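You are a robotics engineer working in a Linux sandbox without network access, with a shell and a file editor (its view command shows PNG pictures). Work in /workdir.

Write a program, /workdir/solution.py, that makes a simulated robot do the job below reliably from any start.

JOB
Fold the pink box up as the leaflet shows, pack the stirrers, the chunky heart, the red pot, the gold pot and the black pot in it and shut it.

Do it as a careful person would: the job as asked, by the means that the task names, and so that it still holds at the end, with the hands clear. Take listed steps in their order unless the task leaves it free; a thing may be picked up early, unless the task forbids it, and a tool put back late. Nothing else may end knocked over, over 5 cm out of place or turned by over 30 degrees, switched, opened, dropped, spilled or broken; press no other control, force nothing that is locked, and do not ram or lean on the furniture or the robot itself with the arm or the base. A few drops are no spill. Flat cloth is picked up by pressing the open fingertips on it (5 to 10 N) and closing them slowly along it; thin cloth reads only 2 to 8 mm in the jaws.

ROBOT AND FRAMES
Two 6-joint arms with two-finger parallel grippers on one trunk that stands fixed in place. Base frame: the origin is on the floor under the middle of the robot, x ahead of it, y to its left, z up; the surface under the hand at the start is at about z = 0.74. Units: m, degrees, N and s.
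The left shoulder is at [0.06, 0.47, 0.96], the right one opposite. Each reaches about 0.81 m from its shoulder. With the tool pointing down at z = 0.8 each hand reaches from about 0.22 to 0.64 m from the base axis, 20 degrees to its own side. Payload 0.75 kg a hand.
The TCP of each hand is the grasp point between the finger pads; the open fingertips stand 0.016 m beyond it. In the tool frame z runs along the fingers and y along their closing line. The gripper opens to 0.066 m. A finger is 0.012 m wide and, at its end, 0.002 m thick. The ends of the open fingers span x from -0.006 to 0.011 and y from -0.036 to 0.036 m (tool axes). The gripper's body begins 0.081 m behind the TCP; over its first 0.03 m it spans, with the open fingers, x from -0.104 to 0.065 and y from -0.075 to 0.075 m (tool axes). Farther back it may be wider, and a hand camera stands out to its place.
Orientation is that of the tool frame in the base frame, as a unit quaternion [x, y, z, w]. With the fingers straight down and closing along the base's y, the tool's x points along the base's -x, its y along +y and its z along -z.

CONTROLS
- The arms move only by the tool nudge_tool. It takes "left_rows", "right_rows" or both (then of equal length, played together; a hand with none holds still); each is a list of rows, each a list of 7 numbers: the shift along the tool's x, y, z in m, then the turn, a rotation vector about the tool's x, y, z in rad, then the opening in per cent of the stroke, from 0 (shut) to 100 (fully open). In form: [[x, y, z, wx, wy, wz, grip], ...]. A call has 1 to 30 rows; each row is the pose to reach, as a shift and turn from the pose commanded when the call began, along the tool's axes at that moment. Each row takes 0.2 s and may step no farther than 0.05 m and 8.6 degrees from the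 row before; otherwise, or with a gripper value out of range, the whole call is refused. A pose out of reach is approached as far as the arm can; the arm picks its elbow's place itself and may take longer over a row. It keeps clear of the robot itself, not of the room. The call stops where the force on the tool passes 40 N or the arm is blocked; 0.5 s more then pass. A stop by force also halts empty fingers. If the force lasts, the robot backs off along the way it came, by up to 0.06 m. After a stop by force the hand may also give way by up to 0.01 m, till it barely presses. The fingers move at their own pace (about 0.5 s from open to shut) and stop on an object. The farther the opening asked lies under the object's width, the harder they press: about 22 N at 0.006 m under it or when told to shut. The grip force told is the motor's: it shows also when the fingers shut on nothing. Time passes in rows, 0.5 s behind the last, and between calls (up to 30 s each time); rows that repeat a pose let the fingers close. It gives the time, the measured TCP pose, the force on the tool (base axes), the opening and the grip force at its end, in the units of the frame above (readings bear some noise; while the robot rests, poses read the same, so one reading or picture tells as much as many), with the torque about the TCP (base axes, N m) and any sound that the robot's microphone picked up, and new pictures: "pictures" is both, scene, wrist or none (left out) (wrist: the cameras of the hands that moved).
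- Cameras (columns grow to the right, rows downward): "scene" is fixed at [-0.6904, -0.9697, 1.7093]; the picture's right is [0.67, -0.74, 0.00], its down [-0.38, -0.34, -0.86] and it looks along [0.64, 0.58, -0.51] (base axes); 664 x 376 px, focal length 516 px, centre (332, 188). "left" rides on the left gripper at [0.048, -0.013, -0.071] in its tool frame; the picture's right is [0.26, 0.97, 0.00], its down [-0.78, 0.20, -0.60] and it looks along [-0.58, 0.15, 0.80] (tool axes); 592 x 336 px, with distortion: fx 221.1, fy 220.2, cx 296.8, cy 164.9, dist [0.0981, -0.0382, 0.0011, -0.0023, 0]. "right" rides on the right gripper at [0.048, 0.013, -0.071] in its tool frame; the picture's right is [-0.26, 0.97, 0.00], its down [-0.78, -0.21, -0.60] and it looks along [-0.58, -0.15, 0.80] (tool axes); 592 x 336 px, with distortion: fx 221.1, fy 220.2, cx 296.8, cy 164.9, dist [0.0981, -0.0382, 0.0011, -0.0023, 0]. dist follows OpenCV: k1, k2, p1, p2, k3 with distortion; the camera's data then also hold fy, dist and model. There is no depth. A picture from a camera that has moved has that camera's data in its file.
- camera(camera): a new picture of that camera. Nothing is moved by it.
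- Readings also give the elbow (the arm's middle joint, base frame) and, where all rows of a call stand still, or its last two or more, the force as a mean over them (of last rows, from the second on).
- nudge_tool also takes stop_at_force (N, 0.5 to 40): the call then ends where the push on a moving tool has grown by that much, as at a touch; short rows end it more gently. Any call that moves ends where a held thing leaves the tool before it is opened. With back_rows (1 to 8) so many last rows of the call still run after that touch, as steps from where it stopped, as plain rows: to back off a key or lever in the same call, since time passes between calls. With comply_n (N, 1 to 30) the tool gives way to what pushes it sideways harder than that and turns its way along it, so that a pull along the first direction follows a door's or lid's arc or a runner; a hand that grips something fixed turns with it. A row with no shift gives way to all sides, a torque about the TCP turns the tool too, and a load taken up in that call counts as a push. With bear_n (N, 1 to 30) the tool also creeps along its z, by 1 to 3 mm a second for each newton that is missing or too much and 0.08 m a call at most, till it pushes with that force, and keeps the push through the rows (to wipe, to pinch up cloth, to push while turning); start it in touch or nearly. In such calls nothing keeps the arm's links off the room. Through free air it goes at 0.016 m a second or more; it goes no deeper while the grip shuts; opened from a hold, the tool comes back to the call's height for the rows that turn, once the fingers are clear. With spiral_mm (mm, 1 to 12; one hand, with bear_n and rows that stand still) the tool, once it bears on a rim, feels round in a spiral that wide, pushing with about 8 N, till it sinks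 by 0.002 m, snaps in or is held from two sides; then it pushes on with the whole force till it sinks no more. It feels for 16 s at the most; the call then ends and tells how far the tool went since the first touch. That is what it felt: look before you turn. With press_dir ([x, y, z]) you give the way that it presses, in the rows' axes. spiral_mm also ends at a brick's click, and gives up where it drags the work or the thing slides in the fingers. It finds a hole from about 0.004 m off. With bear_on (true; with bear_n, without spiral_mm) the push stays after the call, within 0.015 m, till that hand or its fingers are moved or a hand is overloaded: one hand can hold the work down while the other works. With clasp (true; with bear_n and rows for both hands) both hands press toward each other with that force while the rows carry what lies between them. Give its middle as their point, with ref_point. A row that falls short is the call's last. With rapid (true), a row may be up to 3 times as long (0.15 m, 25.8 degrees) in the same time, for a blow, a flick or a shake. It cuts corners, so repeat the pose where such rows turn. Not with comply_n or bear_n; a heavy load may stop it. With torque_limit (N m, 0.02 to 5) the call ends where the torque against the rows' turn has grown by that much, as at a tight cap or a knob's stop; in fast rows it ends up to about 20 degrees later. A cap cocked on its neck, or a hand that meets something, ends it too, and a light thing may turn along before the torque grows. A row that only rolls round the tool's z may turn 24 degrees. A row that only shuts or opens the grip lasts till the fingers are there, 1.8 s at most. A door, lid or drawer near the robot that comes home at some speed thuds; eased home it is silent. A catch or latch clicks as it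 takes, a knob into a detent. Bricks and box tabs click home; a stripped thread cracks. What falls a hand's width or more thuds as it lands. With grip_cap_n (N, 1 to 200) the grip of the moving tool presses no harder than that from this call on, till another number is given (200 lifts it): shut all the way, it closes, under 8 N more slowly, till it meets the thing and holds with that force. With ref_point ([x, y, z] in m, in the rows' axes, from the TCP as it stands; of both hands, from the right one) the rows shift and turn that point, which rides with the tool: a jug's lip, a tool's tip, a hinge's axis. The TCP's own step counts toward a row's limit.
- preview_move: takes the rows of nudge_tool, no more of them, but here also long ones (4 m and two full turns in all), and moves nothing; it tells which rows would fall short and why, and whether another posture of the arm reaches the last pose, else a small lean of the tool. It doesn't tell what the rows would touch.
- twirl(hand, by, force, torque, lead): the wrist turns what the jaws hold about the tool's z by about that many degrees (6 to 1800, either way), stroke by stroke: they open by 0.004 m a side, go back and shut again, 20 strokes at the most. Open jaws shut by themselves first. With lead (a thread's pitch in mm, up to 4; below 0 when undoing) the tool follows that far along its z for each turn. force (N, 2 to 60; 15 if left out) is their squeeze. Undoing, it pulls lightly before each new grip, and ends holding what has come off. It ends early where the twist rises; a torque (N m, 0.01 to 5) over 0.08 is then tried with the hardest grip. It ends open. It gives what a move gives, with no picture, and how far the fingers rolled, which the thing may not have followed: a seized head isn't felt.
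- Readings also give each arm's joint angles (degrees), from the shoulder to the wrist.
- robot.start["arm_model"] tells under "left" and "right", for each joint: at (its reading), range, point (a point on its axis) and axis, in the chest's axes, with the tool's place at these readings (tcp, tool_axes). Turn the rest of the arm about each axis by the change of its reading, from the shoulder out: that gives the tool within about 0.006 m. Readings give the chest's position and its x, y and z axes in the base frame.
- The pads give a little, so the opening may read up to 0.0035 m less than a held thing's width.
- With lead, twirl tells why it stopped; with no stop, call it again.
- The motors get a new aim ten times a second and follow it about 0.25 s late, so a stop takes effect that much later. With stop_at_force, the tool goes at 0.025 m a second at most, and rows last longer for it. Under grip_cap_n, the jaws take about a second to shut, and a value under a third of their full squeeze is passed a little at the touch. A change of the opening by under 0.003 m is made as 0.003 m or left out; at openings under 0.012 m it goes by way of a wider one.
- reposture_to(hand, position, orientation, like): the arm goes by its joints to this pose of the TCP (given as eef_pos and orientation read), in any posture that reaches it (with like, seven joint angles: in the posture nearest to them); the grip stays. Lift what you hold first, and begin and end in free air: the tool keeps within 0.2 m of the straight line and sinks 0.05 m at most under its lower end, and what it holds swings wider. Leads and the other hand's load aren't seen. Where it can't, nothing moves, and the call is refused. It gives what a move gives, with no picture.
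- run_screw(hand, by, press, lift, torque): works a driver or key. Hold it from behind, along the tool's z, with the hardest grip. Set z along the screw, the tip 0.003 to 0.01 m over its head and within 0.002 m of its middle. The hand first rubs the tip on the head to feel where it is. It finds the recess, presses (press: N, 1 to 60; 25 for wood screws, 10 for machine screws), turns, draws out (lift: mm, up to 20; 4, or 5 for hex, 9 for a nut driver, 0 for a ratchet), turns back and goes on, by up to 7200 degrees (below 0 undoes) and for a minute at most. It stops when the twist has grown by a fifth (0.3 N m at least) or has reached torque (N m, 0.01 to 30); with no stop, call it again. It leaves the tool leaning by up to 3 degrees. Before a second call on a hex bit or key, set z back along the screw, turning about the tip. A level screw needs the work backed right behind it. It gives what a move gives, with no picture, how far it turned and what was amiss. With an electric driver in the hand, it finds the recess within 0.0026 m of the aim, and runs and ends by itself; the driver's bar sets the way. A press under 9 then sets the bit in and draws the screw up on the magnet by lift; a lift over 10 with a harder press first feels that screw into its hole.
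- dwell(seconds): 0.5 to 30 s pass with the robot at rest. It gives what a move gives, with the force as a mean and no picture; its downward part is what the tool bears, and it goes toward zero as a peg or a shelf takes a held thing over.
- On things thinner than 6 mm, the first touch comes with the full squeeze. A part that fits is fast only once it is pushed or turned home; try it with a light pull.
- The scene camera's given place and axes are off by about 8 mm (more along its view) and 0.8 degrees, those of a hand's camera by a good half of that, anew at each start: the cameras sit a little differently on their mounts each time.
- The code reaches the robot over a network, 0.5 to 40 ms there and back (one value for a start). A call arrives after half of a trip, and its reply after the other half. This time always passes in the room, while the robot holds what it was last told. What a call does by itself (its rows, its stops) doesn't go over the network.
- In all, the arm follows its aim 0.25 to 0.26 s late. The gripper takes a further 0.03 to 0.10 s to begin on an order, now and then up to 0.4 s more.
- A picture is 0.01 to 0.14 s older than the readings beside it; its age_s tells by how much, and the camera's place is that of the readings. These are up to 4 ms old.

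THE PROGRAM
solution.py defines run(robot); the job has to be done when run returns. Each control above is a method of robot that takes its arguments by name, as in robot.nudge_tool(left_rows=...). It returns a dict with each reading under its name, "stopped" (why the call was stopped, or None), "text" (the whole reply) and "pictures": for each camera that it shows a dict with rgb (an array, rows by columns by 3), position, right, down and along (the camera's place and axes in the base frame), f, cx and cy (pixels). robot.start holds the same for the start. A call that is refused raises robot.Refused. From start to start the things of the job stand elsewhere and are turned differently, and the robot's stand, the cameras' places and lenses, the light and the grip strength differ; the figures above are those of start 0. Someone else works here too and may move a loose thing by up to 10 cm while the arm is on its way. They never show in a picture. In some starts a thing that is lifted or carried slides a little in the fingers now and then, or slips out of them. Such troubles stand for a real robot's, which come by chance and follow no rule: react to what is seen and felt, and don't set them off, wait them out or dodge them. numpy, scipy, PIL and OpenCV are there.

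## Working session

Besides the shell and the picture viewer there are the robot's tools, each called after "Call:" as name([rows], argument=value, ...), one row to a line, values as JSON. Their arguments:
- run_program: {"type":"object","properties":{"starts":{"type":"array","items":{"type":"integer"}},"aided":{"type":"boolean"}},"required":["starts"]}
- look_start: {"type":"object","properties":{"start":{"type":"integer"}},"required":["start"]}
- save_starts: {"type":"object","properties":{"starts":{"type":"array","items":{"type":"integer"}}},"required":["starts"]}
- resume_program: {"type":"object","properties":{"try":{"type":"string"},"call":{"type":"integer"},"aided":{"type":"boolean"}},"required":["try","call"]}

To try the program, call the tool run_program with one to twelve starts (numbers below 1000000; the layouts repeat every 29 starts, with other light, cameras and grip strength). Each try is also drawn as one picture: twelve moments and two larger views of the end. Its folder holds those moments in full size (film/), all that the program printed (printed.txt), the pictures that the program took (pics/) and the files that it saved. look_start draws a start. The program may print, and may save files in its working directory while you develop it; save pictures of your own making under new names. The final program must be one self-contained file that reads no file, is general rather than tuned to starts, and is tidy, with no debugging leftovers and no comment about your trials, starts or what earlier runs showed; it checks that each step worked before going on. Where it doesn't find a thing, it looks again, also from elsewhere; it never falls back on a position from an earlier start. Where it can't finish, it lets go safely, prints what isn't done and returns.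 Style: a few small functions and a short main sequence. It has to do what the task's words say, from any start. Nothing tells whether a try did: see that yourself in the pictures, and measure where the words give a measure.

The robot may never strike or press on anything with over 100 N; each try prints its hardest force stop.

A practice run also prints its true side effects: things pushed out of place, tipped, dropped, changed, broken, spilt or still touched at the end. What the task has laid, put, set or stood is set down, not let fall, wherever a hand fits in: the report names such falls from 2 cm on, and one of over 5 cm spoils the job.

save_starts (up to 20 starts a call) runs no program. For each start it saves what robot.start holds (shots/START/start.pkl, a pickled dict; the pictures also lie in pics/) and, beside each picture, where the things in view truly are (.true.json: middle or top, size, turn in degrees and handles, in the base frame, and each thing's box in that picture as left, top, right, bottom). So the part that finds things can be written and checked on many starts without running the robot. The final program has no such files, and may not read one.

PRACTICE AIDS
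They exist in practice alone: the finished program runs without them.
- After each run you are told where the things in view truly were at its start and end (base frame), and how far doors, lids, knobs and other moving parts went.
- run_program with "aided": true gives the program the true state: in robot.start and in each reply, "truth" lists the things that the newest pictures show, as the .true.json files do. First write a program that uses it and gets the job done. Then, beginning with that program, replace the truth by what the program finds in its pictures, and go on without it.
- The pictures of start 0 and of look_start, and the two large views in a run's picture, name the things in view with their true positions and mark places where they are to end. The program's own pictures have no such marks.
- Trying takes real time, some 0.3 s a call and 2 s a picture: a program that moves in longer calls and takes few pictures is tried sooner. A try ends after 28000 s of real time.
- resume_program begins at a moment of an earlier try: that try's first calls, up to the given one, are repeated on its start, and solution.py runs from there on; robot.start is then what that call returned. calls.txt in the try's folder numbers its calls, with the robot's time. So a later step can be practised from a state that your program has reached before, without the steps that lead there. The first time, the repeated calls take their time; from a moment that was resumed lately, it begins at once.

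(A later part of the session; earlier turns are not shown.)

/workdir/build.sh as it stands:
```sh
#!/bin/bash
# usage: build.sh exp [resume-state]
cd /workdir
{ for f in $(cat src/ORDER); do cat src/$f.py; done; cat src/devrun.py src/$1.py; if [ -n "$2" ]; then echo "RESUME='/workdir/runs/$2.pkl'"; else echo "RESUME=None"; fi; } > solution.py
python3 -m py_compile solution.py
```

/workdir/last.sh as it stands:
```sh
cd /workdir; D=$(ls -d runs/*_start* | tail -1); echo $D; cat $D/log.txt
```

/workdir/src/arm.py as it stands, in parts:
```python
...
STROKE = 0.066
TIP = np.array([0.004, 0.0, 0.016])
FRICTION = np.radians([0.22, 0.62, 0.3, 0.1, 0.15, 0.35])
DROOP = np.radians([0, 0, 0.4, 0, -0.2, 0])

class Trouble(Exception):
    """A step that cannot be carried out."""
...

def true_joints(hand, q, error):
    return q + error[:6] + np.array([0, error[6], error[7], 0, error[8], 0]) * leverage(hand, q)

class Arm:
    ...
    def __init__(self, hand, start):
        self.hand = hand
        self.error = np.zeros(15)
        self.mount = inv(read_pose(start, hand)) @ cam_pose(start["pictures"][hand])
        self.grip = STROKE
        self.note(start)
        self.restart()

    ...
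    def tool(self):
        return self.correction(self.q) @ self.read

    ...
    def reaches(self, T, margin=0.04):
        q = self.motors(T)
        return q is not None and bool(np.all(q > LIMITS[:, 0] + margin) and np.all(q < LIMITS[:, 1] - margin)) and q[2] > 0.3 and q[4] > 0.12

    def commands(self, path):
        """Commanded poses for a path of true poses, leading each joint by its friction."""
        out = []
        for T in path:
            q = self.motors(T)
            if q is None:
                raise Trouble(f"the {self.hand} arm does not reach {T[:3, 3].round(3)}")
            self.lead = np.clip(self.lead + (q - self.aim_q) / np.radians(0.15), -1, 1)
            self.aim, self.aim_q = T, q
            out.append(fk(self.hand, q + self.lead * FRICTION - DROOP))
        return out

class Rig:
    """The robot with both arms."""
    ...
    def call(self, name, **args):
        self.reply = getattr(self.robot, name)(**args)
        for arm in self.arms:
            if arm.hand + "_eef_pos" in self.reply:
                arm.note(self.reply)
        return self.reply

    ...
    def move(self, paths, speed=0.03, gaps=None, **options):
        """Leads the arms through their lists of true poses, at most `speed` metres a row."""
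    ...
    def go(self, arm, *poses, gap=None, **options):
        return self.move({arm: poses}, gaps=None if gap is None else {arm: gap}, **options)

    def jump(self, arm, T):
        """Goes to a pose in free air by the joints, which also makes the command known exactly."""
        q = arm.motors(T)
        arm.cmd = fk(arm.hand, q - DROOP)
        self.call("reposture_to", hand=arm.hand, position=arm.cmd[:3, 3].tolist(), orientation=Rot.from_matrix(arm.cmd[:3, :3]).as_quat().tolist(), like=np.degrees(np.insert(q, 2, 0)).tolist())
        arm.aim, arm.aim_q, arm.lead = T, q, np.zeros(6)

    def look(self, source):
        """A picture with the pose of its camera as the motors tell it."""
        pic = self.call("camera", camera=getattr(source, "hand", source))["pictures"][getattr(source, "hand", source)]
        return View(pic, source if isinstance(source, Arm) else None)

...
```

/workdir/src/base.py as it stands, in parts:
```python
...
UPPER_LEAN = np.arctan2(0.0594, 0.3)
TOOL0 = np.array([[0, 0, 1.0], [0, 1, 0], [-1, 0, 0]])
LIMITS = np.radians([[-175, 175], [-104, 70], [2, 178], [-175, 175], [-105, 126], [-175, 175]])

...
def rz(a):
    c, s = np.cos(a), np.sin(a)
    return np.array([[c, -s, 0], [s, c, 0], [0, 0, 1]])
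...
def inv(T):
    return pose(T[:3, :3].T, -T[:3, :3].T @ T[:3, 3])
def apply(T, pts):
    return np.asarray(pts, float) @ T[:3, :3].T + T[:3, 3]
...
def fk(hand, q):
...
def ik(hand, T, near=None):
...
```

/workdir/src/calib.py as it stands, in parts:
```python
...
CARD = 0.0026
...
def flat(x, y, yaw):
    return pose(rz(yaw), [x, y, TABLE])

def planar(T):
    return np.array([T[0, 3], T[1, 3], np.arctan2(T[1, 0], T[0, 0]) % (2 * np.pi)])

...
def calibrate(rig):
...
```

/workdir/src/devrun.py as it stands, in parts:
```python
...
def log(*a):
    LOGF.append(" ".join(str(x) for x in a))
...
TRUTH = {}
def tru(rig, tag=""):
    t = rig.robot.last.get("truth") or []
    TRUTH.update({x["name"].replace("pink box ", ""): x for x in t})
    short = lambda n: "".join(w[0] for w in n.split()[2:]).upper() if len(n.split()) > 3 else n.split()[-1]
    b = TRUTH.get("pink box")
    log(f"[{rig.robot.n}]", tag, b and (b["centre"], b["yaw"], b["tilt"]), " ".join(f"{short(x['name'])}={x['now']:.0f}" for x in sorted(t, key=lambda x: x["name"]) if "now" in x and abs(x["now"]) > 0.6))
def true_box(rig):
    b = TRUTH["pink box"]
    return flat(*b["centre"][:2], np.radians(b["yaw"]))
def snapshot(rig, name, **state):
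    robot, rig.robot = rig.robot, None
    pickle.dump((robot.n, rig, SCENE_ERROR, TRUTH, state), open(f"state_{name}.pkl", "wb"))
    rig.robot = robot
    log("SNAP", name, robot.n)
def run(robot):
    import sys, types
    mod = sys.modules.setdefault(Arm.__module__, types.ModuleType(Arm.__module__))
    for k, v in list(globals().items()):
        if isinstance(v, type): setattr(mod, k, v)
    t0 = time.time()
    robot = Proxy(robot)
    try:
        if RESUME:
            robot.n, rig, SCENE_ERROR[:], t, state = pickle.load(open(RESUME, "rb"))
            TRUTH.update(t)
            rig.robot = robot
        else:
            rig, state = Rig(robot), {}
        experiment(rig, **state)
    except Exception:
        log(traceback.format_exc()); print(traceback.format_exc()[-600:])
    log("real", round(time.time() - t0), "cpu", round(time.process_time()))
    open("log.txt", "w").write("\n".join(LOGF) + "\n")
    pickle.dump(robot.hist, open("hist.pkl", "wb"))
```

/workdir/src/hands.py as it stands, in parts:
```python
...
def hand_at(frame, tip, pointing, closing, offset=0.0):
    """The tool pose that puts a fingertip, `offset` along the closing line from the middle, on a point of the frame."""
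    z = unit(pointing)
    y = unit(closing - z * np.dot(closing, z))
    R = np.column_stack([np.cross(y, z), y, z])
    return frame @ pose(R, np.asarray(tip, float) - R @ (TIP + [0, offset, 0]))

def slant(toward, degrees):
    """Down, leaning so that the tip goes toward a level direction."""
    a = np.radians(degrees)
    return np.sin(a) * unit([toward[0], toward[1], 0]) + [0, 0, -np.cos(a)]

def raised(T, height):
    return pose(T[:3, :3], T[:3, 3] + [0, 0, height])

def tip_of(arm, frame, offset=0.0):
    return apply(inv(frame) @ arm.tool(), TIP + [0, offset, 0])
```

```bash
cd /workdir; python3 - <<'EOF'
import re
s=open('src/arm.py').read()
s=s.replace('''FRICTION = np.radians([0.22, 0.62, 0.3, 0.1, 0.15, 0.35])
DROOP = np.radians([0, 0, 0.4, 0, -0.2, 0])
''','''FRICTION = np.radians([0.27, 0.53, 0.46, 0.15, 0.15, 0.3])
''')
s=s.replace('''def true_joints(hand, q, error):''','''def droop(q):
    """How far the soft joints hang below their command."""
    fore, back = np.sin(q[1] + q[2]), np.cos(q[1] + q[2])
    hand = fore * np.cos(q[4]) + back * np.sin(q[4]) * np.cos(q[3])
    return np.radians([0, 0.78 * np.sin(q[1] + UPPER_LEAN) + 0.62 * fore + 0.18 * hand, 0.69 * fore,
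                       -0.7 * fore * np.sin(q[4]) * np.sin(q[3]), 0.33 * (fore * np.cos(q[3]) * np.cos(q[4]) + back * np.sin(q[4])), 0])

def true_joints(hand, q, error):''')
s=s.replace("self.grip = STROKE\n","self.grip, self.bias = STROKE, np.zeros(6)\n")
s=s.replace("q + self.lead * FRICTION - DROOP","q + self.lead * FRICTION - droop(q) - self.bias")
s=s.replace("fk(arm.hand, q - DROOP)","fk(arm.hand, q - droop(q))")
s=s.replace('''            if q is None:
                raise Trouble(f"the {self.hand} arm does not reach {T[:3, 3].round(3)}")''','''            if not self.reaches(T, 0.0):
                raise Trouble(f"the {self.hand} arm does not reach {T[:3, 3].round(3)}")''')
s=s.replace('''    def jump(self''','''    def settle(self, *arms):
        """In free air: learns how far the joints rest from their aim and takes that out."""
        for arm in arms:
            miss = arm.q - arm.aim_q
            arm.bias = np.clip(arm.bias + 0.8 * miss, -0.02, 0.02)
            arm.lead = np.clip(arm.lead - miss / np.radians(0.1), -1, 1)
        self.move({arm: [arm.aim] for arm in arms})

    def jump(self''')
open('src/arm.py','w').write(s)
s=open('src/base.py').read()
s=s.replace("[-105, 126], [-175, 175]","[-105, 126], [-168, 168]").replace("[2, 178], [-175, 175]","[2, 178], [-168, 168]")
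open('src/base.py','w').write(s)
EOF
cat > src/e4.py <<'EOF'
def experiment(rig, box=None):
    L,R=rig.arms
    if box is None:
        box=calibrate(rig); rig.go(L,L.aim); snapshot(rig,'cal',box=box)
    X,Y,Z=np.eye(3)
    def show(tag,arm,off=0,pic=None):
        if pic: rig.look(pic)
        log(tag,'tip',(tip_of(arm,box,off)*1e3).round(1),'aim',(apply(inv(box)@arm.aim,TIP+[0,off,0])*1e3).round(1),'F',arm.force)
        tru(rig)
    H=hand_at(box,[0.02,-0.06,CARD],slant([-0.2,1],40),X)
    rig.go(L,raised(H,0.1),raised(H,0.015),gap=0);show('L above',L)
    rig.settle(L);show('L settled',L)
    rig.go(L,raised(H,-0.008),speed=0.005);show('L press',L)
    f=0.033
    def P(x,z,lean=10): return hand_at(box,[x,0.04,z],slant(X,lean),-X,f)
    rig.go(R,P(-0.154,0.12),P(-0.154,0.015));show('R above',R,f)
    rig.settle(R);show('R settled',R,f)
    rig.go(R,P(-0.154,-0.001),speed=0.004);show('R down',R,f,R)
    rig.go(R,P(-0.142,0.0),speed=0.003);show('R in',R,f,R)
    def arc(a,r): return P(-0.0965-r*np.cos(np.radians(a)),0.001+r*np.sin(np.radians(a)))
    for a in (10,20,40):
        rig.go(R,arc(a-5,0.045),arc(a,0.044),speed=0.003);show(f'arc {a}',R,f,R)
    snapshot(rig,'a',box=box)
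    rig.go(R,arc(50,0.04),arc(60,0.036),speed=0.004);show(f'arc 60',R,f,R)
    for top in (90,120,150):
        rig.go(R,arc(top-15,0.036),arc(top,0.036),speed=0.005);show(f'arc {top}',R,f,L)
        rig.go(R,arc(top-15,0.038),arc(top-30,0.045),arc(top-45,0.06),arc(top-70,0.07),speed=0.008);show(f'back',R,f,L)
        rig.call('dwell',seconds=3);show('dwell',R,f)
        rig.go(R,arc(10,0.07),arc(10,0.04),*[arc(a,0.036) for a in range(20,top,10)],speed=0.008)
EOF
./build.sh e4
```

```text
(no output)
```

Call:
run_program(starts=[11], aided=true)

```text
start 11: the program ran to its end; ended at 99 s after 60 calls; force stops 0; side effects: kit box is still touched; picture: runs/011_start11/film.png
truly, at the start (base frame, m): pink box middle [0.345, -0.037, 0.741], turned 166.0 degrees; stirrers middle [0.307, 0.361, 0.748], turned 99.0 degrees; pink box inside top [0.344, -0.039, 0.743], turned 166.0 degrees; chunky heart middle [0.427, 0.291, 0.749], turned -54.0 degrees; red pot middle [0.362, 0.205, 0.755], turned 173.0 degrees; gold pot middle [0.585, 0.246, 0.755], turned 53.0 degrees; black pot middle [0.507, 0.189, 0.755], turned -34.0 degrees; pink box right side middle [0.226, -0.008, 0.741], turned to 0.0 degrees (shut 90.0, open 0.0); pink box right front ear middle [0.254, 0.101, 0.741], turned to -0.0 degrees (shut 90.0, open 0.0); pink box front wall middle [0.372, 0.072, 0.741], turned to -0.0 degrees (shut 90.0, open 0.0); pink box right back ear middle [0.199, -0.116, 0.741], turned to 0.0 degrees (shut 90.0, open 0.0); pink box back wall middle [0.318, -0.146, 0.741], turned to -0.0 degrees (shut 90.0, open 0.0); pink box wall top middle [0.379, 0.1, 0.741], turned to -0.0 degrees (shut 90.0, open 0.0); pink box inner wall middle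 [0.386, 0.127, 0.741], turned to -0.0 degrees (shut 90.0, open 0.0); pink box left side middle [0.463, -0.067, 0.741], turned to 0.0 degrees (shut 90.0, open 0.0); pink box left front ear middle [0.49, 0.042, 0.741], turned to -0.0 degrees (shut 90.0, open 0.0)
truly, at the end (base frame, m): pink box middle [0.344, -0.041, 0.741], turned 165.0 degrees; stirrers middle [0.307, 0.361, 0.748], turned 99.0 degrees; pink box inside top [0.344, -0.042, 0.743], turned 165.0 degrees; chunky heart middle [0.427, 0.291, 0.749], turned -54.0 degrees; red pot middle [0.369, 0.23, 0.755], turned 173.0 degrees; gold pot middle [0.585, 0.246, 0.755], turned 53.0 degrees; black pot middle [0.507, 0.189, 0.755], turned -34.0 degrees; pink box front wall middle [0.374, 0.068, 0.741], turned to 0.0 degrees (shut 90.0, open 0.0); pink box wall top middle [0.382, 0.096, 0.742], turned to -0.0 degrees (shut 90.0, open 0.0); pink box back wall middle [0.314, -0.149, 0.741], turned to 0.0 degrees (shut 90.0, open 0.0); pink box left side middle [0.462, -0.073, 0.741], turned to 0.0 degrees (shut 90.0, open 0.0); pink box inner wall middle [0.389, 0.123, 0.742], turned to -0.0 degrees (shut 90.0, open 0.0); pink box right front ear middle [0.257, 0.1, 0.742], turned to 0.0 degrees (shut 90.0, open 0.0); pink box left back ear middle [0.432, -0.181, 0.742], turned to 0.0 degrees (shut 90.0, open 0.0); pink box right side middle [0.226, -0.008, 0.742], turned to 0.0 degrees (shut 90.0, open 0.0); pink box left front ear middle [0.492, 0.035, 0.742], turned to 0.0 degrees (shut 90.0, open 0.0)
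truly, parts that move: pink box right side turns from 90 (shut) to 0 (open) degrees: 0 at the start, 0 to 0 on the way, 0 at the end; pink box right front ear turns from 90 (shut) to 0 (open) degrees: -0 at the start, -0 to -0 on the way, 0 at the end; pink box front wall turns from 90 (shut) to 0 (open) degrees: -0 at the start, -0 to -0 on the way, 0 at the end; pink box right back ear turns from 90 (shut) to 0 (open) degrees: 0 at the start, 0 to 0 on the way, 0 at the end; pink box back wall turns from 90 (shut) to 0 (open) degrees: -0 at the start, -0 to -0 on the way, 0 at the end; pink box wall top turns from 90 (shut) to 0 (open) degrees: -0 at the start, -0 to -0 on the way, -0 at the end; pink box inner wall turns from 90 (shut) to 0 (open) degrees: -0 at the start, -0 to -0 on the way, -0 at the end; pink box left side turns from 90 (shut) to 0 (open) degrees: 0 at the start, 0 to 1.8 on the way, 0 at the end
```

```bash
cd /workdir; ./last.sh
```

```text
runs/011_start11
look right 0 True 140 [0.06] [ 0.3521 -0.0432  2.8094]
look right 1 True 83 [0.07 0.06] [ 0.3509 -0.0419  2.8829]
look right 2 True 150 [0.1  0.09 0.1 ] [ 0.351  -0.043   2.8832]
look right 3 True 81 [0.12 0.08 0.09 0.12] [ 0.3522 -0.0419  2.8852]
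look right 4 True 76 [0.15 0.19 0.12 0.14 0.26] [ 0.3529 -0.0414  2.8834]
look right 5 True 98 [0.18 0.18 0.11 0.15 0.3  0.09] [ 0.3525 -0.0419  2.883 ]
look left 0 True 176 [0.18 0.18 0.11 0.14 0.29 0.1  0.07] [ 0.3454 -0.037   2.8998]
look left 1 True 88 [0.18 0.18 0.11 0.15 0.3  0.1  0.11 0.1 ] [ 0.3436 -0.0359  2.9039]
look left 2 True 158 [0.17 0.17 0.11 0.15 0.31 0.09 0.09 0.17 0.11] [ 0.343  -0.0357  2.9049]
look left 3 True 142 [0.18 0.18 0.11 0.14 0.29 0.1  0.09 0.2  0.13 0.07] [ 0.3439 -0.0359  2.9035]
look left 4 True 132 [0.19 0.2  0.14 0.14 0.21 0.1  0.1  0.15 0.13 0.13 0.13] [ 0.3447 -0.0354  2.9035]
SNAP cal 25
L above tip [ 20.3 -60.8  18.9] aim [ 20.  -60.   17.6] F [-4.9  6.4  6.1]
[26]  ([0.345, -0.037, 0.741], 166.0, 0) 
L settled tip [ 19.2 -60.   18.1] aim [ 20.  -60.   17.6] F [-4.9  7.1  5.3]
[27]  ([0.345, -0.037, 0.741], 166.0, 0) 
L press tip [ 17.8 -51.8   7. ] aim [ 20.  -60.   -5.4] F [-6.8 10.  15.2]
[28]  ([0.345, -0.038, 0.741], 166.0, 0) 
R above tip [-153.7   39.2   18. ] aim [-154.   40.   15.] F [2.6 1.5 3.7]
[29]  ([0.346, -0.039, 0.741], 166.0, 0) 
R settled tip [-154.3   40.3   14.7] aim [-154.   40.   15.] F [-11.4 -11.2   2.3]
[30]  ([0.346, -0.039, 0.741], 166.0, 0) 
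R down tip [-155.2   39.5    1.4] aim [-154.   40.   -1.] F [-8.2 -8.3  6.6]
[32]  ([0.346, -0.039, 0.741], 166.0, 0) 
R in tip [-149.7   41.8    1.4] aim [-142.   40.    0.] F [15.2  8.2 -1.7]
[34]  ([0.346, -0.039, 0.741], 166.0, 0) 
arc 10 tip [-147.2   44.7    2.7] aim [-139.8   40.     8.6] F [17.   9.5 -7.7]
[36]  ([0.345, -0.04, 0.741], 165.0, 0) LS=2
arc 20 tip [-136.4   39.5   10.7] aim [-137.8   40.    16. ] F [13.6 10.8 -5.7]
[38]  ([0.344, -0.04, 0.741], 165.0, 0) LS=1
arc 40 tip [-130.3   40.8   23.8] aim [-130.2   40.    29.3] F [14.1 10.1 -5.5]
[40]  ([0.344, -0.04, 0.741], 165.0, 0) LS=1
SNAP a 40
arc 60 tip [-115.9   40.9   27.4] aim [-114.5   40.    32.2] F [12.8 10.6 -4.4]
[42]  ([0.344, -0.04, 0.741], 165.0, 0) LS=1
arc 90 tip [-96.7  40.   31.7] aim [-96.5  40.   37. ] F [13.2 10.6 -4.5]
[44]  ([0.344, -0.04, 0.741], 165.0, 0) LS=1
back tip [-162.9   40.    24.9] aim [-162.3   40.    24.9] F [-14.7 -10.6   1.5]
[46]  ([0.344, -0.04, 0.741], 165.0, 0) LS=1
dwell tip [-163.6   39.7   25.1] aim [-162.3   40.    24.9] F [-12.2  -9.    2.3]
[47]  ([0.344, -0.04, 0.741], 165.0, 0) LS=1
arc 120 tip [-78.5  40.2  27.5] aim [-78.5  40.   32.2] F [11.1 11.2 -3.9]
[50]  ([0.344, -0.04, 0.741], 165.0, 0) 
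back tip [-142.4   39.7   54.9] aim [-141.5   40.    54.6] F [-14.1 -10.2   1.1]
[52]  ([0.344, -0.04, 0.741], 165.0, 0) 
dwell tip [-143.1   39.4   55. ] aim [-141.5   40.    54.6] F [-11.2  -8.9   1.3]
[53]  ([0.344, -0.04, 0.741], 165.0, 0) 
arc 150 tip [-64.8  41.6  14.2] aim [-65.3  40.   19. ] F [2.1 0.3 0.8]
[56]  ([0.344, -0.04, 0.741], 165.0, 0) 
back tip [-108.9   39.9   68.6] aim [-108.7   40.    69.9] F [-12.4  -9.8   0.1]
[58]  ([0.344, -0.04, 0.741], 165.0, 0) 
dwell tip [-109.3   39.6   68.8] aim [-108.7   40.    69.9] F [-11.8  -8.    1.2]
[59]  ([0.344, -0.04, 0.741], 165.0, 0) 
real 59 cpu 5
```

```bash
cd /workdir; ls runs/011_start11/pics | tr '\n' ' '; python3 - <<'EOF'
from PIL import Image
import glob
fs=[f'runs/011_start11/pics/{n}_right.png' for n in ('032','034','036','038')]
import os
fs=[f for f in sorted(glob.glob('runs/011_start11/pics/*_right.png'))][6:10]
print(fs)
ims=[Image.open(f).rotate(180) for f in fs]
W=Image.new('RGB',(592*2,336*2))
for i,im in enumerate(ims): W.paste(im,((i%2)*592,(i//2)*336))
W.save('tmp/m.png')
EOF
```

```text
000_left.json 000_left.png 000_right.json 000_right.png 000_scene.json 000_scene.png 002_right.json 002_right.png 004_right.json 004_right.png 007_right.json 007_right.png 009_right.json 009_right.png 012_right.json 012_right.png 014_right.json 014_right.png 018_left.json 018_left.png 020_left.json 020_left.png 023_left.json 023_left.png 025_left.json 025_left.png 028_left.json 028_left.png 039_right.json 039_right.png 041_right.json 041_right.png 044_right.json 044_right.png 046_right.json 046_right.png 048_right.json 048_right.png 050_right.json 050_right.png 053_left.json 053_left.png 055_left.json 055_left.png 060_left.json 060_left.png 063_left.json 063_left.png 068_left.json 068_left.png 070_left.json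 070_left.png ['runs/011_start11/pics/014_right.png', 'runs/011_start11/pics/039_right.png', 'runs/011_start11/pics/041_right.png', 'runs/011_start11/pics/044_right.png']
```

View /workdir/tmp/m.png

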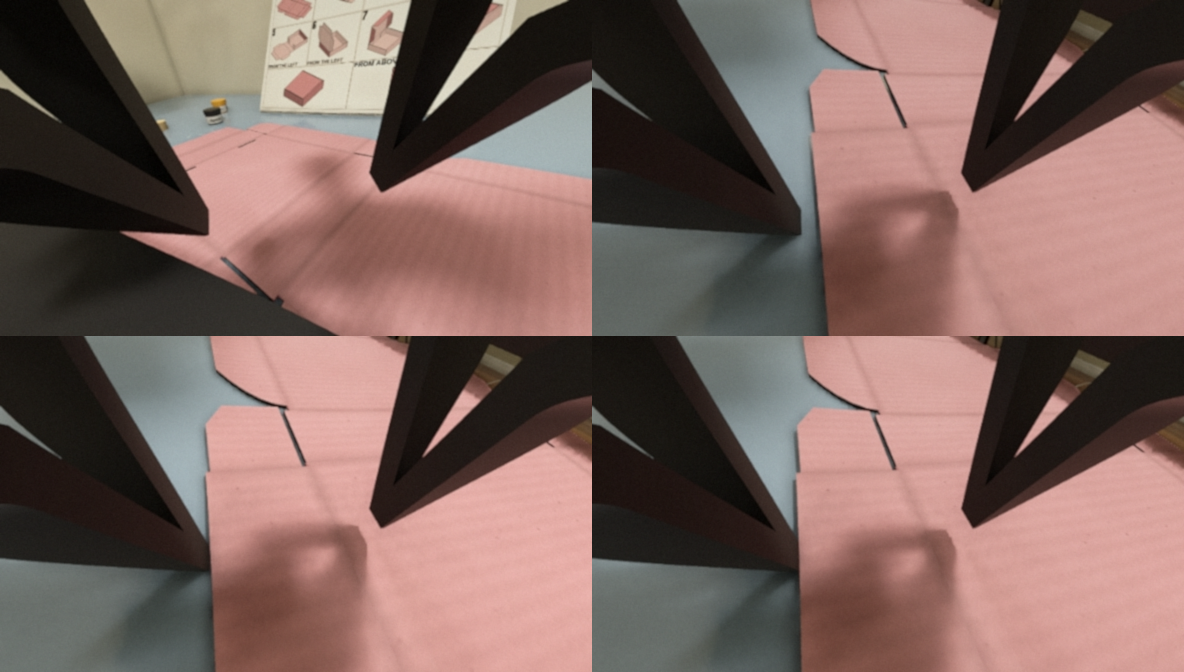

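View /workdir/runs/011_start11/film.png

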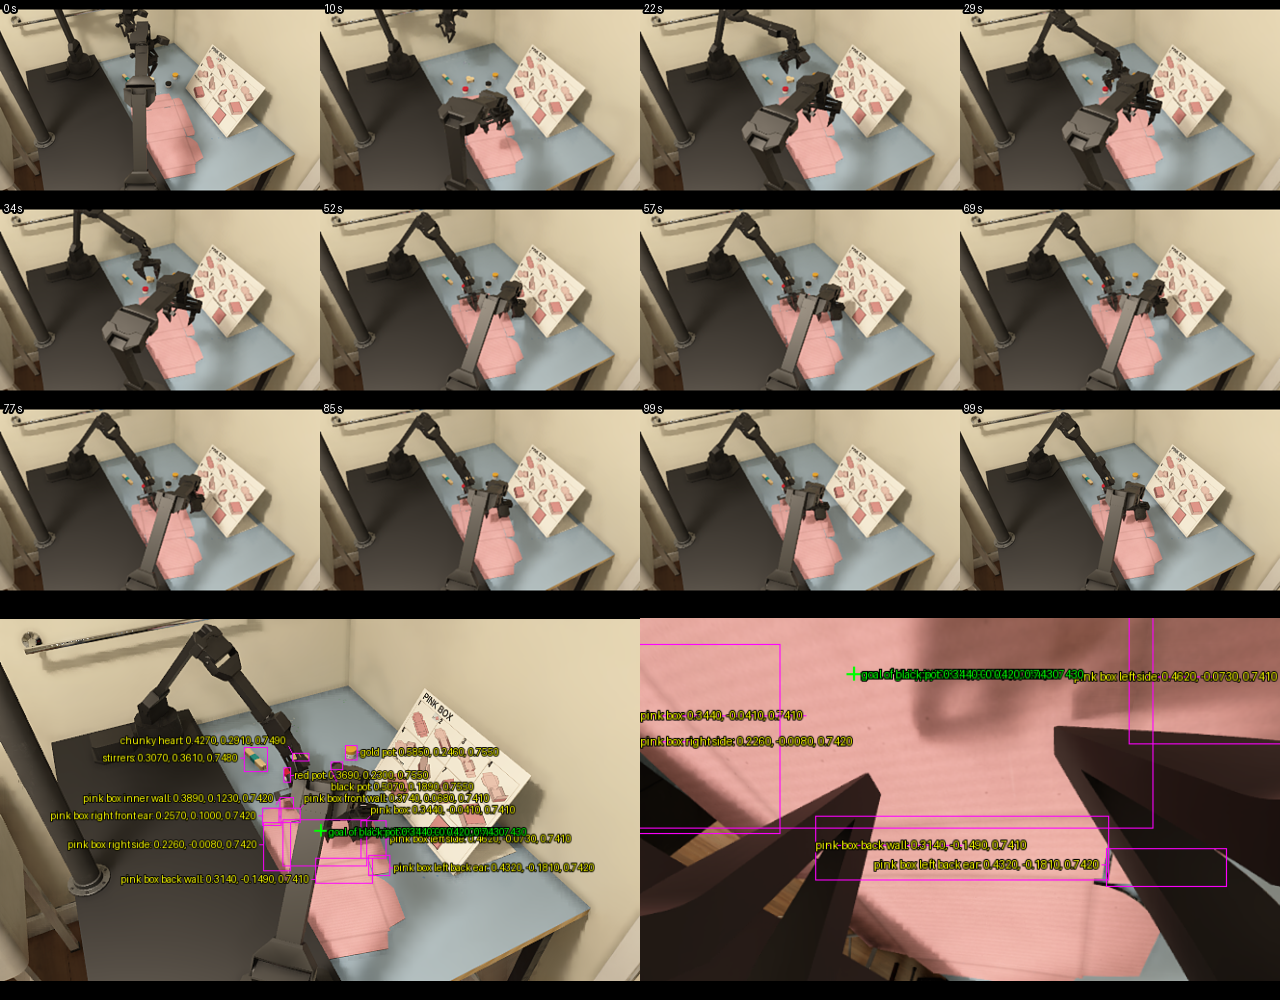

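```bash
cd /workdir; python3 - <<'EOF'
s=open('src/devrun.py').read()
s=s.replace("""{x['now']:.0f}" for x in sorted(t, key=lambda x: x["name"]) if "now" in x and abs(x["now"]) > 0.6""","""{x['now']:.1f}" for x in sorted(t, key=lambda x: x["name"]) if "now" in x and abs(x["now"]) > 0.35""")
s=s.replace('''def true_box(rig):
    b = TRUTH["pink box"]
    return flat(*b["centre"][:2], np.radians(b["yaw"]))''','''MIDS = {"pink box": (0, 0), "right side": (122.2, 0), "left side": (-122.2, 0), "front wall": (0, -112), "back wall": (0, 112), "lid": (0, 219), "inner wall": (0, -169), "wall top": (0, -141),
        "right front ear": (122.9, -113), "left front ear": (-122.9, -113), "right back ear": (122.9, 113), "left back ear": (-122.9, 113)}
def true_box(rig):
    t = {x["name"].replace("pink box ", ""): x for x in rig.robot.last.get("truth") or []}
    b = t.get("pink box") or TRUTH["pink box"]
    ks = [k for k in MIDS if k in t and abs(t[k]["centre"][2] - 0.7412) < 0.002]
    if len(ks) < 4: return flat(*b["centre"][:2], np.radians(b["yaw"]))
    A = np.array([MIDS[k] for k in ks]) / 1e3; B = np.array([t[k]["centre"][:2] for k in ks])
    a, bb = (A - A.mean(0)) @ [1, 1j], (B - B.mean(0)) @ [1, 1j]
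    yaw = np.angle((bb * a.conj()).sum())
    return flat(*(B.mean(0) - rz(yaw)[:2, :2] @ A.mean(0)), yaw)
def ang(name): return TRUTH[name]["now"]
TRACK = []
_send = Rig.send
def _send_logged(rig, plans, **o):
    ok = _send(rig, plans, **o)
    if ok:
        for a in plans: TRACK.append((a.hand, ik(a.hand, a.cmd), a.q, a.lead.copy(), a.force, a.tool()[2, 3]))
    return ok
Rig.send = _send_logged
X, Y, Z = np.eye(3)''')
s=s.replace('''    pickle.dump(robot.hist, open("hist.pkl", "wb"))''','''    pickle.dump(robot.hist, open("hist.pkl", "wb")); pickle.dump(TRACK, open("track.pkl", "wb"))''')
open('src/devrun.py','w').write(s)
EOF
cat > src/e7.py <<'EOF'
def experiment(rig, box=None):
    L,R=rig.arms
    H=hand_at(box,[0.03,-0.04,0.005],slant([-0.2,1],40),X)
    rig.go(L,raised(H,0.1),raised(H,0.015),gap=0.05)
    rig.go(L,raised(H,-0.014),speed=0.005);tru(rig,'press')
    t0=true_box(rig);log(planar(t0),planar(box))
    f=0.033
    def show(tag):
        tru(rig,f"{tag} {(tip_of(R,B,f)*1e3).round(1)} {R.force}")
    first=True
    for lean,depth,speed in [(10,0.004,0.004),(10,0.008,0.012),(0,0.006,0.006),(-8,0.006,0.006),(25,0.006,0.006),(25,0.012,0.006),(10,0.015,0.006),(0,0.015,0.006)]:
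        B=true_box(rig)@inv(t0)@box
        def P(x,z): return hand_at(B,[x,0.04,z+max(0,np.sin(np.radians(-lean))*0.066-0.002)*0],slant(X,lean),-X,f)
        def arc(a,r): return P(-0.0965-r*np.cos(np.radians(a)),0.001+r*np.sin(np.radians(a)))
        log('---',lean,depth,speed)
        if lean<0: continue
        rig.go(R,*([P(-0.154,0.12)] if first else []),P(-0.154,0.015));first=False
        rig.go(R,P(-0.154,-0.003),speed=0.006);show('down')
        r=0.0512-depth
        rig.go(R,P(-0.0965-r,0.0),*[arc(a,r) for a in (8,16,24)],speed=speed);show('arc')
        if ang('left side')>8: snapshot(rig,'up',box=B);break
        rig.go(R,arc(24,0.07));show('off')
EOF
./build.sh e7 011_start11/state_cal; grep -n SNAP runs/011_start11/log.txt; sed -n 22,28p runs/011_start11/calls.txt
```

```text
12:SNAP cal 25
33:SNAP a 40
22 33.9 s nudge_tool
23 33.9 s camera
24 37.6 s nudge_tool
25 38.4 s nudge_tool
26 43.5 s nudge_tool
27 44.2 s nudge_tool
28 45.7 s nudge_tool
```

Call:
resume_program(try="011_start11", call=25, aided=true)

```text
start 11: the program ran to its end; ended at 87 s after 30 calls; force stops 0; side effects: kit box is still touched; picture: runs/012_start11/film.png
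truly, at the start (base frame, m): pink box middle [0.345, -0.037, 0.741], turned 166.0 degrees; stirrers middle [0.307, 0.361, 0.748], turned 99.0 degrees; pink box inside top [0.344, -0.039, 0.743], turned 166.0 degrees; chunky heart middle [0.427, 0.291, 0.749], turned -54.0 degrees; red pot middle [0.362, 0.205, 0.755], turned 173.0 degrees; gold pot middle [0.585, 0.246, 0.755], turned 53.0 degrees; black pot middle [0.507, 0.189, 0.755], turned -34.0 degrees; pink box right side middle [0.226, -0.008, 0.741], turned to 0.0 degrees (shut 90.0, open 0.0); pink box right front ear middle [0.254, 0.101, 0.741], turned to -0.0 degrees (shut 90.0, open 0.0); pink box front wall middle [0.372, 0.072, 0.741], turned to -0.0 degrees (shut 90.0, open 0.0); pink box right back ear middle [0.199, -0.116, 0.741], turned to 0.0 degrees (shut 90.0, open 0.0); pink box back wall middle [0.318, -0.146, 0.741], turned to -0.0 degrees (shut 90.0, open 0.0); pink box wall top middle [0.379, 0.1, 0.741], turned to -0.0 degrees (shut 90.0, open 0.0); pink box inner wall middle [0.386, 0.127, 0.741], turned to -0.0 degrees (shut 90.0, open 0.0); pink box left side middle [0.463, -0.067, 0.741], turned to 0.0 degrees (shut 90.0, open 0.0); pink box left front ear middle [0.49, 0.042, 0.741], turned to -0.0 degrees (shut 90.0, open 0.0)
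truly, at the end (base frame, m): pink box middle [0.336, -0.057, 0.741], turned 158.0 degrees; stirrers middle [0.307, 0.361, 0.748], turned 99.0 degrees; pink box inside top [0.335, -0.058, 0.743], turned 158.0 degrees; chunky heart middle [0.427, 0.291, 0.749], turned -54.0 degrees; red pot middle [0.362, 0.205, 0.755], turned 173.0 degrees; gold pot middle [0.585, 0.246, 0.755], turned 53.0 degrees; black pot middle [0.507, 0.189, 0.755], turned -34.0 degrees; pink box left side middle [0.449, -0.102, 0.742], turned to 0.0 degrees (shut 90.0, open 0.0); pink box front wall middle [0.377, 0.048, 0.742], turned to 0.0 degrees (shut 90.0, open 0.0); pink box left back ear middle [0.408, -0.206, 0.742], turned to 0.2 degrees (shut 90.0, open 0.0); pink box wall top middle [0.388, 0.074, 0.742], turned to -0.0 degrees (shut 90.0, open 0.0); pink box right front ear middle [0.264, 0.093, 0.742], turned to 0.0 degrees (shut 90.0, open 0.0); pink box right side middle [0.222, -0.012, 0.742], turned to 0.1 degrees (shut 90.0, open 0.0); pink box inner wall middle [0.398, 0.101, 0.742], turned to -0.0 degrees (shut 90.0, open 0.0); pink box back wall middle [0.294, -0.161, 0.741], turned to 0.0 degrees (shut 90.0, open 0.0); pink box left front ear middle [0.491, 0.003, 0.742], turned to 0.1 degrees (shut 90.0, open 0.0)
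truly, parts that move: pink box right side turns from 90 (shut) to 0 (open) degrees: 0 at the start, 0 to 0.1 on the way, 0.1 at the end; pink box right front ear turns from 90 (shut) to 0 (open) degrees: -0 at the start, -0 to -0 on the way, 0 at the end; pink box front wall turns from 90 (shut) to 0 (open) degrees: -0 at the start, -0 to -0 on the way, 0 at the end; pink box right back ear turns from 90 (shut) to 0 (open) degrees: 0 at the start, 0 to 0 on the way, 0 at the end; pink box back wall turns from 90 (shut) to 0 (open) degrees: -0 at the start, -0 to -0 on the way, 0 at the end; pink box wall top turns from 90 (shut) to 0 (open) degrees: -0 at the start, -0 to -0 on the way, -0 at the end; pink box inner wall turns from 90 (shut) to 0 (open) degrees: -0 at the start, -0 to -0 on the way, -0 at the end; pink box left side turns from 90 (shut) to 0 (open) degrees: 0 at the start, -0.1 to 1 on the way, 0 at the end
```

```bash
cd /workdir; ./last.sh
```

```text
runs/012_start11
[27] press ([0.349, -0.047, 0.741], 166.0, 0) 
[ 0.3488 -0.0467  2.8979] [ 0.3447 -0.0354  2.9035]
--- 10 0.004 0.004
[29] down [-152.7   38.8    3.8] [-8.8 -8.2  9.2] ([0.349, -0.047, 0.741], 166.0, 0) 
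[30] arc [-138.5   41.    16.7] [13.2 10.9 -5.6] ([0.349, -0.048, 0.741], 166.0, 0) 
[31] off [-162.5   41.4   32. ] [-13.7 -10.5   1.7] ([0.349, -0.048, 0.741], 166.0, 0) 
--- 10 0.008 0.012
[33] down [-155.3   39.9    1.3] [-7.6 -7.2  8. ] ([0.349, -0.048, 0.741], 166.0, 0) 
[34] arc [-133.1   38.1   16. ] [13.9 10.3 -5.7] ([0.346, -0.05, 0.741], 164.0, 0) 
[35] off [-162.2   40.8   31.5] [-13.7 -11.    1.7] ([0.346, -0.05, 0.741], 164.0, 0) 
--- 0 0.006 0.006
[37] down [-152.6   38.7    3.5] [-3.6 -5.5 10.2] ([0.346, -0.05, 0.741], 164.0, 0) 
[38] arc [-138.4   40.8   16.6] [11.1  9.5 -4.9] ([0.346, -0.05, 0.741], 164.0, 0) 
[39] off [-161.9   40.8   33.1] [-10.3  -9.9   2.9] ([0.346, -0.05, 0.741], 164.0, 0) 
--- -8 0.006 0.006
--- 25 0.006 0.006
[41] down [-155.6   39.     1.7] [-18.1 -11.5   6.3] ([0.346, -0.05, 0.741], 164.0, 0) 
[42] arc [-136.4   39.9   16.3] [17.9 12.  -5.5] ([0.344, -0.052, 0.741], 163.0, 0) LS=1.0
[43] off [-161.4   41.6   31.1] [-16.8 -12.1   1.6] ([0.344, -0.052, 0.741], 163.0, 0) LS=1.0
--- 25 0.012 0.006
[45] down [-154.2   41.8    1.7] [-17.5 -13.5   9.5] ([0.344, -0.052, 0.741], 163.0, 0) LS=0.9
[46] arc [-129.4   38.8   13.6] [15.6 11.4 -5.4] ([0.34, -0.054, 0.741], 161.0, 0) 
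[47] off [-160.8   40.6   31.6] [-17.2 -10.7   2.4] ([0.34, -0.054, 0.741], 161.0, 0) 
--- 10 0.015 0.006
[49] down [-154.4   38.8    1.1] [-1.4 -2.6  7.3] ([0.34, -0.054, 0.741], 161.0, 0) 
[50] arc [-127.8   39.5   12.2] [ 9.7 10.5 -5. ] ([0.336, -0.057, 0.741], 158.0, 0) 
[51] off [-160.8   39.9   31.6] [-12.8  -8.6   2.6] ([0.336, -0.057, 0.741], 158.0, 0) 
--- 0 0.015 0.006
[53] down [-152.4   38.     3.4] [-4.4 -4.5 11.6] ([0.336, -0.057, 0.741], 158.0, 0) 
[54] arc [-130.1   41.5   14.4] [10.   9.5 -5.3] ([0.336, -0.057, 0.741], 158.0, 0) 
[55] off [-162.3   40.1   31.8] [-11.3  -8.    1.5] ([0.336, -0.057, 0.741], 158.0, 0) 
real 32 cpu 1
```

```bash
cd /workdir; cat > src/e8.py <<'EOF'
def experiment(rig, box=None):
    L,R=rig.arms
    rig.go(L,L.aim);tru(rig)
    t0=true_box(rig)
    def show(tag):
        g=R.gap/2
        tru(rig,f"{tag} B{(tip_of(R,B,g)*1e3).round(1)} A{(tip_of(R,B,-g)*1e3).round(1)} gap {R.gap} {rig.reply['right_gripper_force']} {R.force}")
    first=True
    for cap,press in [(5,0.012),(10,0.018),(16,0.024)]:
        B=true_box(rig)@inv(t0)@box
        def P(x,z,lean,g=0.066): return hand_at(B,[x,0.0,z],slant(X,lean),-X,-g/2)
        log('---',cap,press)
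        x=-0.0865
        rig.go(R,*([P(x,0.12,2.5)] if first else []),P(x,0.015,2.5),gap=0.066);first=False;show('above')
        rig.go(R,P(x,CARD-press,2.5),speed=0.006);show('down')
        rig.go(R,R.aim,R.aim,R.aim,gap=0.05,grip_cap_n=cap);show('shut')
        rig.look(R)
        for lean in (0,-3,-8,-16,-25):
            rig.go(R,P(x,CARD-press,lean),speed=0.004);show(f'lean {lean}')
            if lean in(-3,-16): rig.look(R)
            if lean<-5 and ang('left side')<1: break
        if ang('left side')>8: snapshot(rig,'up',box=B)
        rig.go(R,R.aim,gap=0.066);show('open')
        rig.go(R,raised(R.aim,0.05));show('up')
        if ang('left side')>8: break
EOF
./build.sh e8 011_start11/state_cal
```

```text
(no output)
```

Call:
resume_program(try="011_start11", call=25, aided=true)

```text
start 11: the program ran to its end; ended at 57 s after 11 calls; force stops 0; side effects: kit box is still touched; picture: runs/013_start11/film.png
truly, at the start (base frame, m): pink box middle [0.345, -0.037, 0.741], turned 166.0 degrees; stirrers middle [0.307, 0.361, 0.748], turned 99.0 degrees; pink box inside top [0.344, -0.039, 0.743], turned 166.0 degrees; chunky heart middle [0.427, 0.291, 0.749], turned -54.0 degrees; red pot middle [0.362, 0.205, 0.755], turned 173.0 degrees; gold pot middle [0.585, 0.246, 0.755], turned 53.0 degrees; black pot middle [0.507, 0.189, 0.755], turned -34.0 degrees; pink box right side middle [0.226, -0.008, 0.741], turned to 0.0 degrees (shut 90.0, open 0.0); pink box right front ear middle [0.254, 0.101, 0.741], turned to -0.0 degrees (shut 90.0, open 0.0); pink box front wall middle [0.372, 0.072, 0.741], turned to -0.0 degrees (shut 90.0, open 0.0); pink box right back ear middle [0.199, -0.116, 0.741], turned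 to 0.0 degrees (shut 90.0, open 0.0); pink box back wall middle [0.318, -0.146, 0.741], turned to -0.0 degrees (shut 90.0, open 0.0); pink box wall top middle [0.379, 0.1, 0.741], turned to -0.0 degrees (shut 90.0, open 0.0); pink box inner wall middle [0.386, 0.127, 0.741], turned to -0.0 degrees (shut 90.0, open 0.0); pink box left side middle [0.463, -0.067, 0.741], turned to 0.0 degrees (shut 90.0, open 0.0); pink box left front ear middle [0.49, 0.042, 0.741], turned to -0.0 degrees (shut 90.0, open 0.0)
truly, at the end (base frame, m): pink box middle [0.353, -0.035, 0.741], turned 166.0 degrees; stirrers middle [0.307, 0.361, 0.748], turned 99.0 degrees; pink box inside top [0.352, -0.036, 0.743], turned 166.0 degrees; chunky heart middle [0.427, 0.291, 0.749], turned -54.0 degrees; red pot middle [0.362, 0.205, 0.755], turned 173.0 degrees; gold pot middle [0.585, 0.246, 0.755], turned 53.0 degrees; black pot middle [0.507, 0.189, 0.755], turned -34.0 degrees; pink box left side middle [0.471, -0.065, 0.742], turned to 1.1 degrees (shut 90.0, open 0.0); pink box left back ear middle [0.443, -0.173, 0.742], turned to 0.0 degrees (shut 90.0, open 0.0); pink box left front ear middle [0.499, 0.044, 0.742], turned to 0.0 degrees (shut 90.0, open 0.0); pink box back wall middle [0.325, -0.143, 0.741], turned to 0.0 degrees (shut 90.0, open 0.0); pink box front wall middle [0.381, 0.074, 0.742], turned to -0.0 degrees (shut 90.0, open 0.0); pink box wall top middle [0.388, 0.102, 0.742], turned to -0.0 degrees (shut 90.0, open 0.0); pink box inner wall middle [0.395, 0.13, 0.742], turned to -0.0 degrees (shut 90.0, open 0.0); box leaflet middle [0.677, -0.088, 0.873], turned -92.0 degrees; pink box left lid wing middle [0.406, -0.278, 0.742], turned to 0.0 degrees (shut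 90.0, open 0.0)
truly, parts that move: pink box right side turns from 90 (shut) to 0 (open) degrees: 0 at the start, 0 to 0 on the way, 0 at the end; pink box right front ear turns from 90 (shut) to 0 (open) degrees: -0 at the start, -0 to -0 on the way, -0 at the end; pink box front wall turns from 90 (shut) to 0 (open) degrees: -0 at the start, -0 to -0 on the way, -0 at the end; pink box right back ear turns from 90 (shut) to 0 (open) degrees: 0 at the start, 0 to 0 on the way, 0 at the end; pink box back wall turns from 90 (shut) to 0 (open) degrees: -0 at the start, -0 to -0 on the way, 0 at the end; pink box wall top turns from 90 (shut) to 0 (open) degrees: -0 at the start, -0 to -0 on the way, -0 at the end; pink box inner wall turns from 90 (shut) to 0 (open) degrees: -0 at the start, -0 to -0 on the way, -0 at the end; pink box left side turns from 90 (shut) to 0 (open) degrees: 0 at the start, 0 to 2.6 on the way, 1.1 at the end
s}, gaps=None if gap is None else {arm: gap}, **options)
           ~~~~~~~~~^^^^^^^^^^^^^^^^^^^^^^^^^^^^^^^^^^^^^^^^^^^^^^^^^^^^^^^^^^^^^^^^^^^
  File "solution.py", line 222, in move
    return self.send({arm: [(T, (gaps or {}).get(arm, arm.grip)) for T in arm.commands(p)] for arm, p in dense.items()}, **options)
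                                                                          ~~~~~~~~~~~~^^^
  File "solution.py", line 175, in commands
    raise Trouble(f"the {self.hand} arm does not reach {T[:3, 3].round(3)}")
<run_path>.Trouble: the right arm does not reach [ 0.453 -0.066  0.756]
```

```bash
cd /workdir; ./last.sh
```

```text
runs/013_start11
[26]  ([0.345, -0.037, 0.741], 166.0, 0) 
--- 5 0.012
[27] above B[-152.3   -2.2   14.9] A[-86.3  -2.   17.5] gap 0.066 0.0 [2.9 1.9 3.2] ([0.345, -0.037, 0.741], 166.0, 0) 
[28] down B[-152.7   -2.1    0.9] A[-87.6  -1.9   3.6] gap 0.0651 0.0 [-1.6 -3.  14.5] ([0.346, -0.037, 0.742], 166.0, 0) 
[29] shut B[-150.9   -4.2    1.2] A[-91.1  -4.    3.5] gap 0.0598 4.0 [ 2.7  2.3 12.9] ([0.349, -0.036, 0.741], 166.0, 0) 
[31] lean 0 B[-150.9   -4.4    3.7] A[-91.1  -4.4   3.6] gap 0.0598 3.0 [10.6  7.9  7.6] ([0.349, -0.036, 0.741], 166.0, 0) LS=2.6
[32] lean -3 B[-146.1   -5.8    6.7] A[-94.   -5.5   3.5] gap 0.0522 0.3 [9.2 8.7 6.3] ([0.352, -0.035, 0.741], 166.0, 0) LS=1.1
[34] lean -8 B[-143.8   -6.3   10.8] A[-94.8  -6.2   3.8] gap 0.0495 0.7 [8.2 9.2 5.9] ([0.353, -0.035, 0.741], 166.0, 0) LS=1.1
[35] lean -16 B[-142.1   -6.3   18. ] A[-95.   -6.3   4.1] gap 0.0491 0.0 [7.  7.  4.8] ([0.353, -0.035, 0.741], 166.0, 0) LS=1.1
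Traceback (most recent call last):
  File "solution.py", line 544, in run
    experiment(rig, **state)
    ~~~~~~~~~~^^^^^^^^^^^^^^
  File "solution.py", line 568, in experiment
    rig.go(R,P(x,CARD-press,lean),speed=0.004);show(f'lean {lean}')
    ~~~~~~^^^^^^^^^^^^^^^^^^^^^^^^^^^^^^^^^^^^
  File "solution.py", line 225, in go
    return self.move({arm: poses}, gaps=None if gap is None else {arm: gap}, **options)
           ~~~~~~~~~^^^^^^^^^^^^^^^^^^^^^^^^^^^^^^^^^^^^^^^^^^^^^^^^^^^^^^^^^^^^^^^^^^^
  File "solution.py", line 222, in move
    return self.send({arm: [(T, (gaps or {}).get(arm, arm.grip)) for T in arm.commands(p)] for arm, p in dense.items()}, **options)
                                                                          ~~~~~~~~~~~~^^^
  File "solution.py", line 175, in commands
    raise Trouble(f"the {self.hand} arm does not reach {T[:3, 3].round(3)}")
<run_path>.Trouble: the right arm does not reach [ 0.453 -0.066  0.756]

real 12 cpu 0
```

```bash
cd /workdir; cat > src/e8.py <<'EOF'
def experiment(rig, box=None):
    L,R=rig.arms
    rig.go(L,L.aim);tru(rig)
    t0=true_box(rig)
    def show(tag):
        g=R.gap/2
        tru(rig,f"{tag} B{(tip_of(R,B,-g)*1e3).round(1)} A{(tip_of(R,B,g)*1e3).round(1)} gap {R.gap} {rig.reply['right_gripper_force']} {R.force}")
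    first=True
    for cap,press in [(10,0.018),(16,0.024),(22,0.028)]:
        B=true_box(rig)@inv(t0)@box
        def P(x,z,lean,g=0.066): return hand_at(B,[x,0.0,z],slant(X,lean),X,g/2)
        log('---',cap,press)
        x=-0.0845
        rig.go(R,*([P(x,0.12,2.5)] if first else []),P(x,0.015,2.5),gap=0.066);first=False;show('above')
        rig.go(R,P(x,CARD-press,2.5),speed=0.006);show('down')
        rig.go(R,R.aim,R.aim,R.aim,gap=0.04,grip_cap_n=cap);show('shut')
        rig.look(R)
        for lean in (0,-2,-4,-8,-16,-25):
            rig.go(R,P(x,CARD-press,lean),speed=0.004);show(f'lean {lean}')
            if lean in(-4,-16): rig.look(R)
            if R.gap<0.045: break
        if ang('left side')>8: snapshot(rig,'up',box=B)
        rig.go(R,R.aim,gap=0.066);show('open')
        rig.go(R,raised(R.aim,0.05));show('up')
        if ang('left side')>8: break
EOF
./build.sh e8 011_start11/state_cal
```

```text
(no output)
```

Call:
resume_program(try="011_start11", call=25, aided=true)

```text
start 11: the program ran to its end; ended at 80 s after 28 calls; force stops 0; side effects: none; picture: runs/014_start11/film.png
truly, at the start (base frame, m): pink box middle [0.345, -0.037, 0.741], turned 166.0 degrees; stirrers middle [0.307, 0.361, 0.748], turned 99.0 degrees; pink box inside top [0.344, -0.039, 0.743], turned 166.0 degrees; chunky heart middle [0.427, 0.291, 0.749], turned -54.0 degrees; red pot middle [0.362, 0.205, 0.755], turned 173.0 degrees; gold pot middle [0.585, 0.246, 0.755], turned 53.0 degrees; black pot middle [0.507, 0.189, 0.755], turned -34.0 degrees; pink box right side middle [0.226, -0.008, 0.741], turned to 0.0 degrees (shut 90.0, open 0.0); pink box right front ear middle [0.254, 0.101, 0.741], turned to -0.0 degrees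 (shut 90.0, open 0.0); pink box front wall middle [0.372, 0.072, 0.741], turned to -0.0 degrees (shut 90.0, open 0.0); pink box right back ear middle [0.199, -0.116, 0.741], turned to 0.0 degrees (shut 90.0, open 0.0); pink box back wall middle [0.318, -0.146, 0.741], turned to -0.0 degrees (shut 90.0, open 0.0); pink box wall top middle [0.379, 0.1, 0.741], turned to -0.0 degrees (shut 90.0, open 0.0); pink box inner wall middle [0.386, 0.127, 0.741], turned to -0.0 degrees (shut 90.0, open 0.0); pink box left side middle [0.463, -0.067, 0.741], turned to 0.0 degrees (shut 90.0, open 0.0); pink box left front ear middle [0.49, 0.042, 0.741], turned to -0.0 degrees (shut 90.0, open 0.0)
truly, at the end (base frame, m): pink box middle [0.331, -0.028, 0.741], turned 168.0 degrees; stirrers middle [0.307, 0.361, 0.748], turned 99.0 degrees; chunky heart middle [0.427, 0.291, 0.749], turned -54.0 degrees; red pot middle [0.362, 0.205, 0.755], turned 173.0 degrees; gold pot middle [0.585, 0.246, 0.755], turned 53.0 degrees; black pot middle [0.507, 0.189, 0.755], turned -34.0 degrees; pink box left side middle [0.45, -0.054, 0.742], turned to 0.0 degrees (shut 90.0, open 0.0); pink box left back ear middle [0.426, -0.163, 0.742], turned to 0.5 degrees (shut 90.0, open 0.0); pink box left front ear middle [0.474, 0.056, 0.742], turned to 0.5 degrees (shut 90.0, open 0.0); pink box back wall middle [0.307, -0.138, 0.742], turned to 0.0 degrees (shut 90.0, open 0.0); pink box front wall middle [0.355, 0.082, 0.742], turned to 0.1 degrees (shut 90.0, open 0.0); pink box wall top middle [0.361, 0.11, 0.742], turned to -0.0 degrees (shut 90.0, open 0.0); pink box inner wall middle [0.367, 0.138, 0.742], turned to -0.0 degrees (shut 90.0, open 0.0); box leaflet middle [0.677, -0.088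, 0.873], turned -92.0 degrees; pink box left lid wing middle [0.392, -0.269, 0.742], turned to 0.1 degrees (shut 90.0, open 0.0); pink box right side middle [0.211, -0.002, 0.742], turned to 0.0 degrees (shut 90.0, open 0.0)
truly, parts that move: pink box right side turns from 90 (shut) to 0 (open) degrees: 0 at the start, 0 to 0 on the way, 0 at the end; pink box right front ear turns from 90 (shut) to 0 (open) degrees: -0 at the start, -0 to -0 on the way, -0 at the end; pink box front wall turns from 90 (shut) to 0 (open) degrees: -0 at the start, -0 to 0.6 on the way, 0.1 at the end; pink box right back ear turns from 90 (shut) to 0 (open) degrees: 0 at the start, 0 to 0 on the way, 0 at the end; pink box back wall turns from 90 (shut) to 0 (open) degrees: -0 at the start, -0 to 0.1 on the way, 0 at the end; pink box wall top turns from 90 (shut) to 0 (open) degrees: -0 at the start, -0 to -0 on the way, -0 at the end; pink box inner wall turns from 90 (shut) to 0 (open) degrees: -0 at the start, -0 to -0 on the way, -0 at the end; pink box left side turns from 90 (shut) to 0 (open) degrees: 0 at the start, 0 to 12.3 on the way, 0 at the end
```

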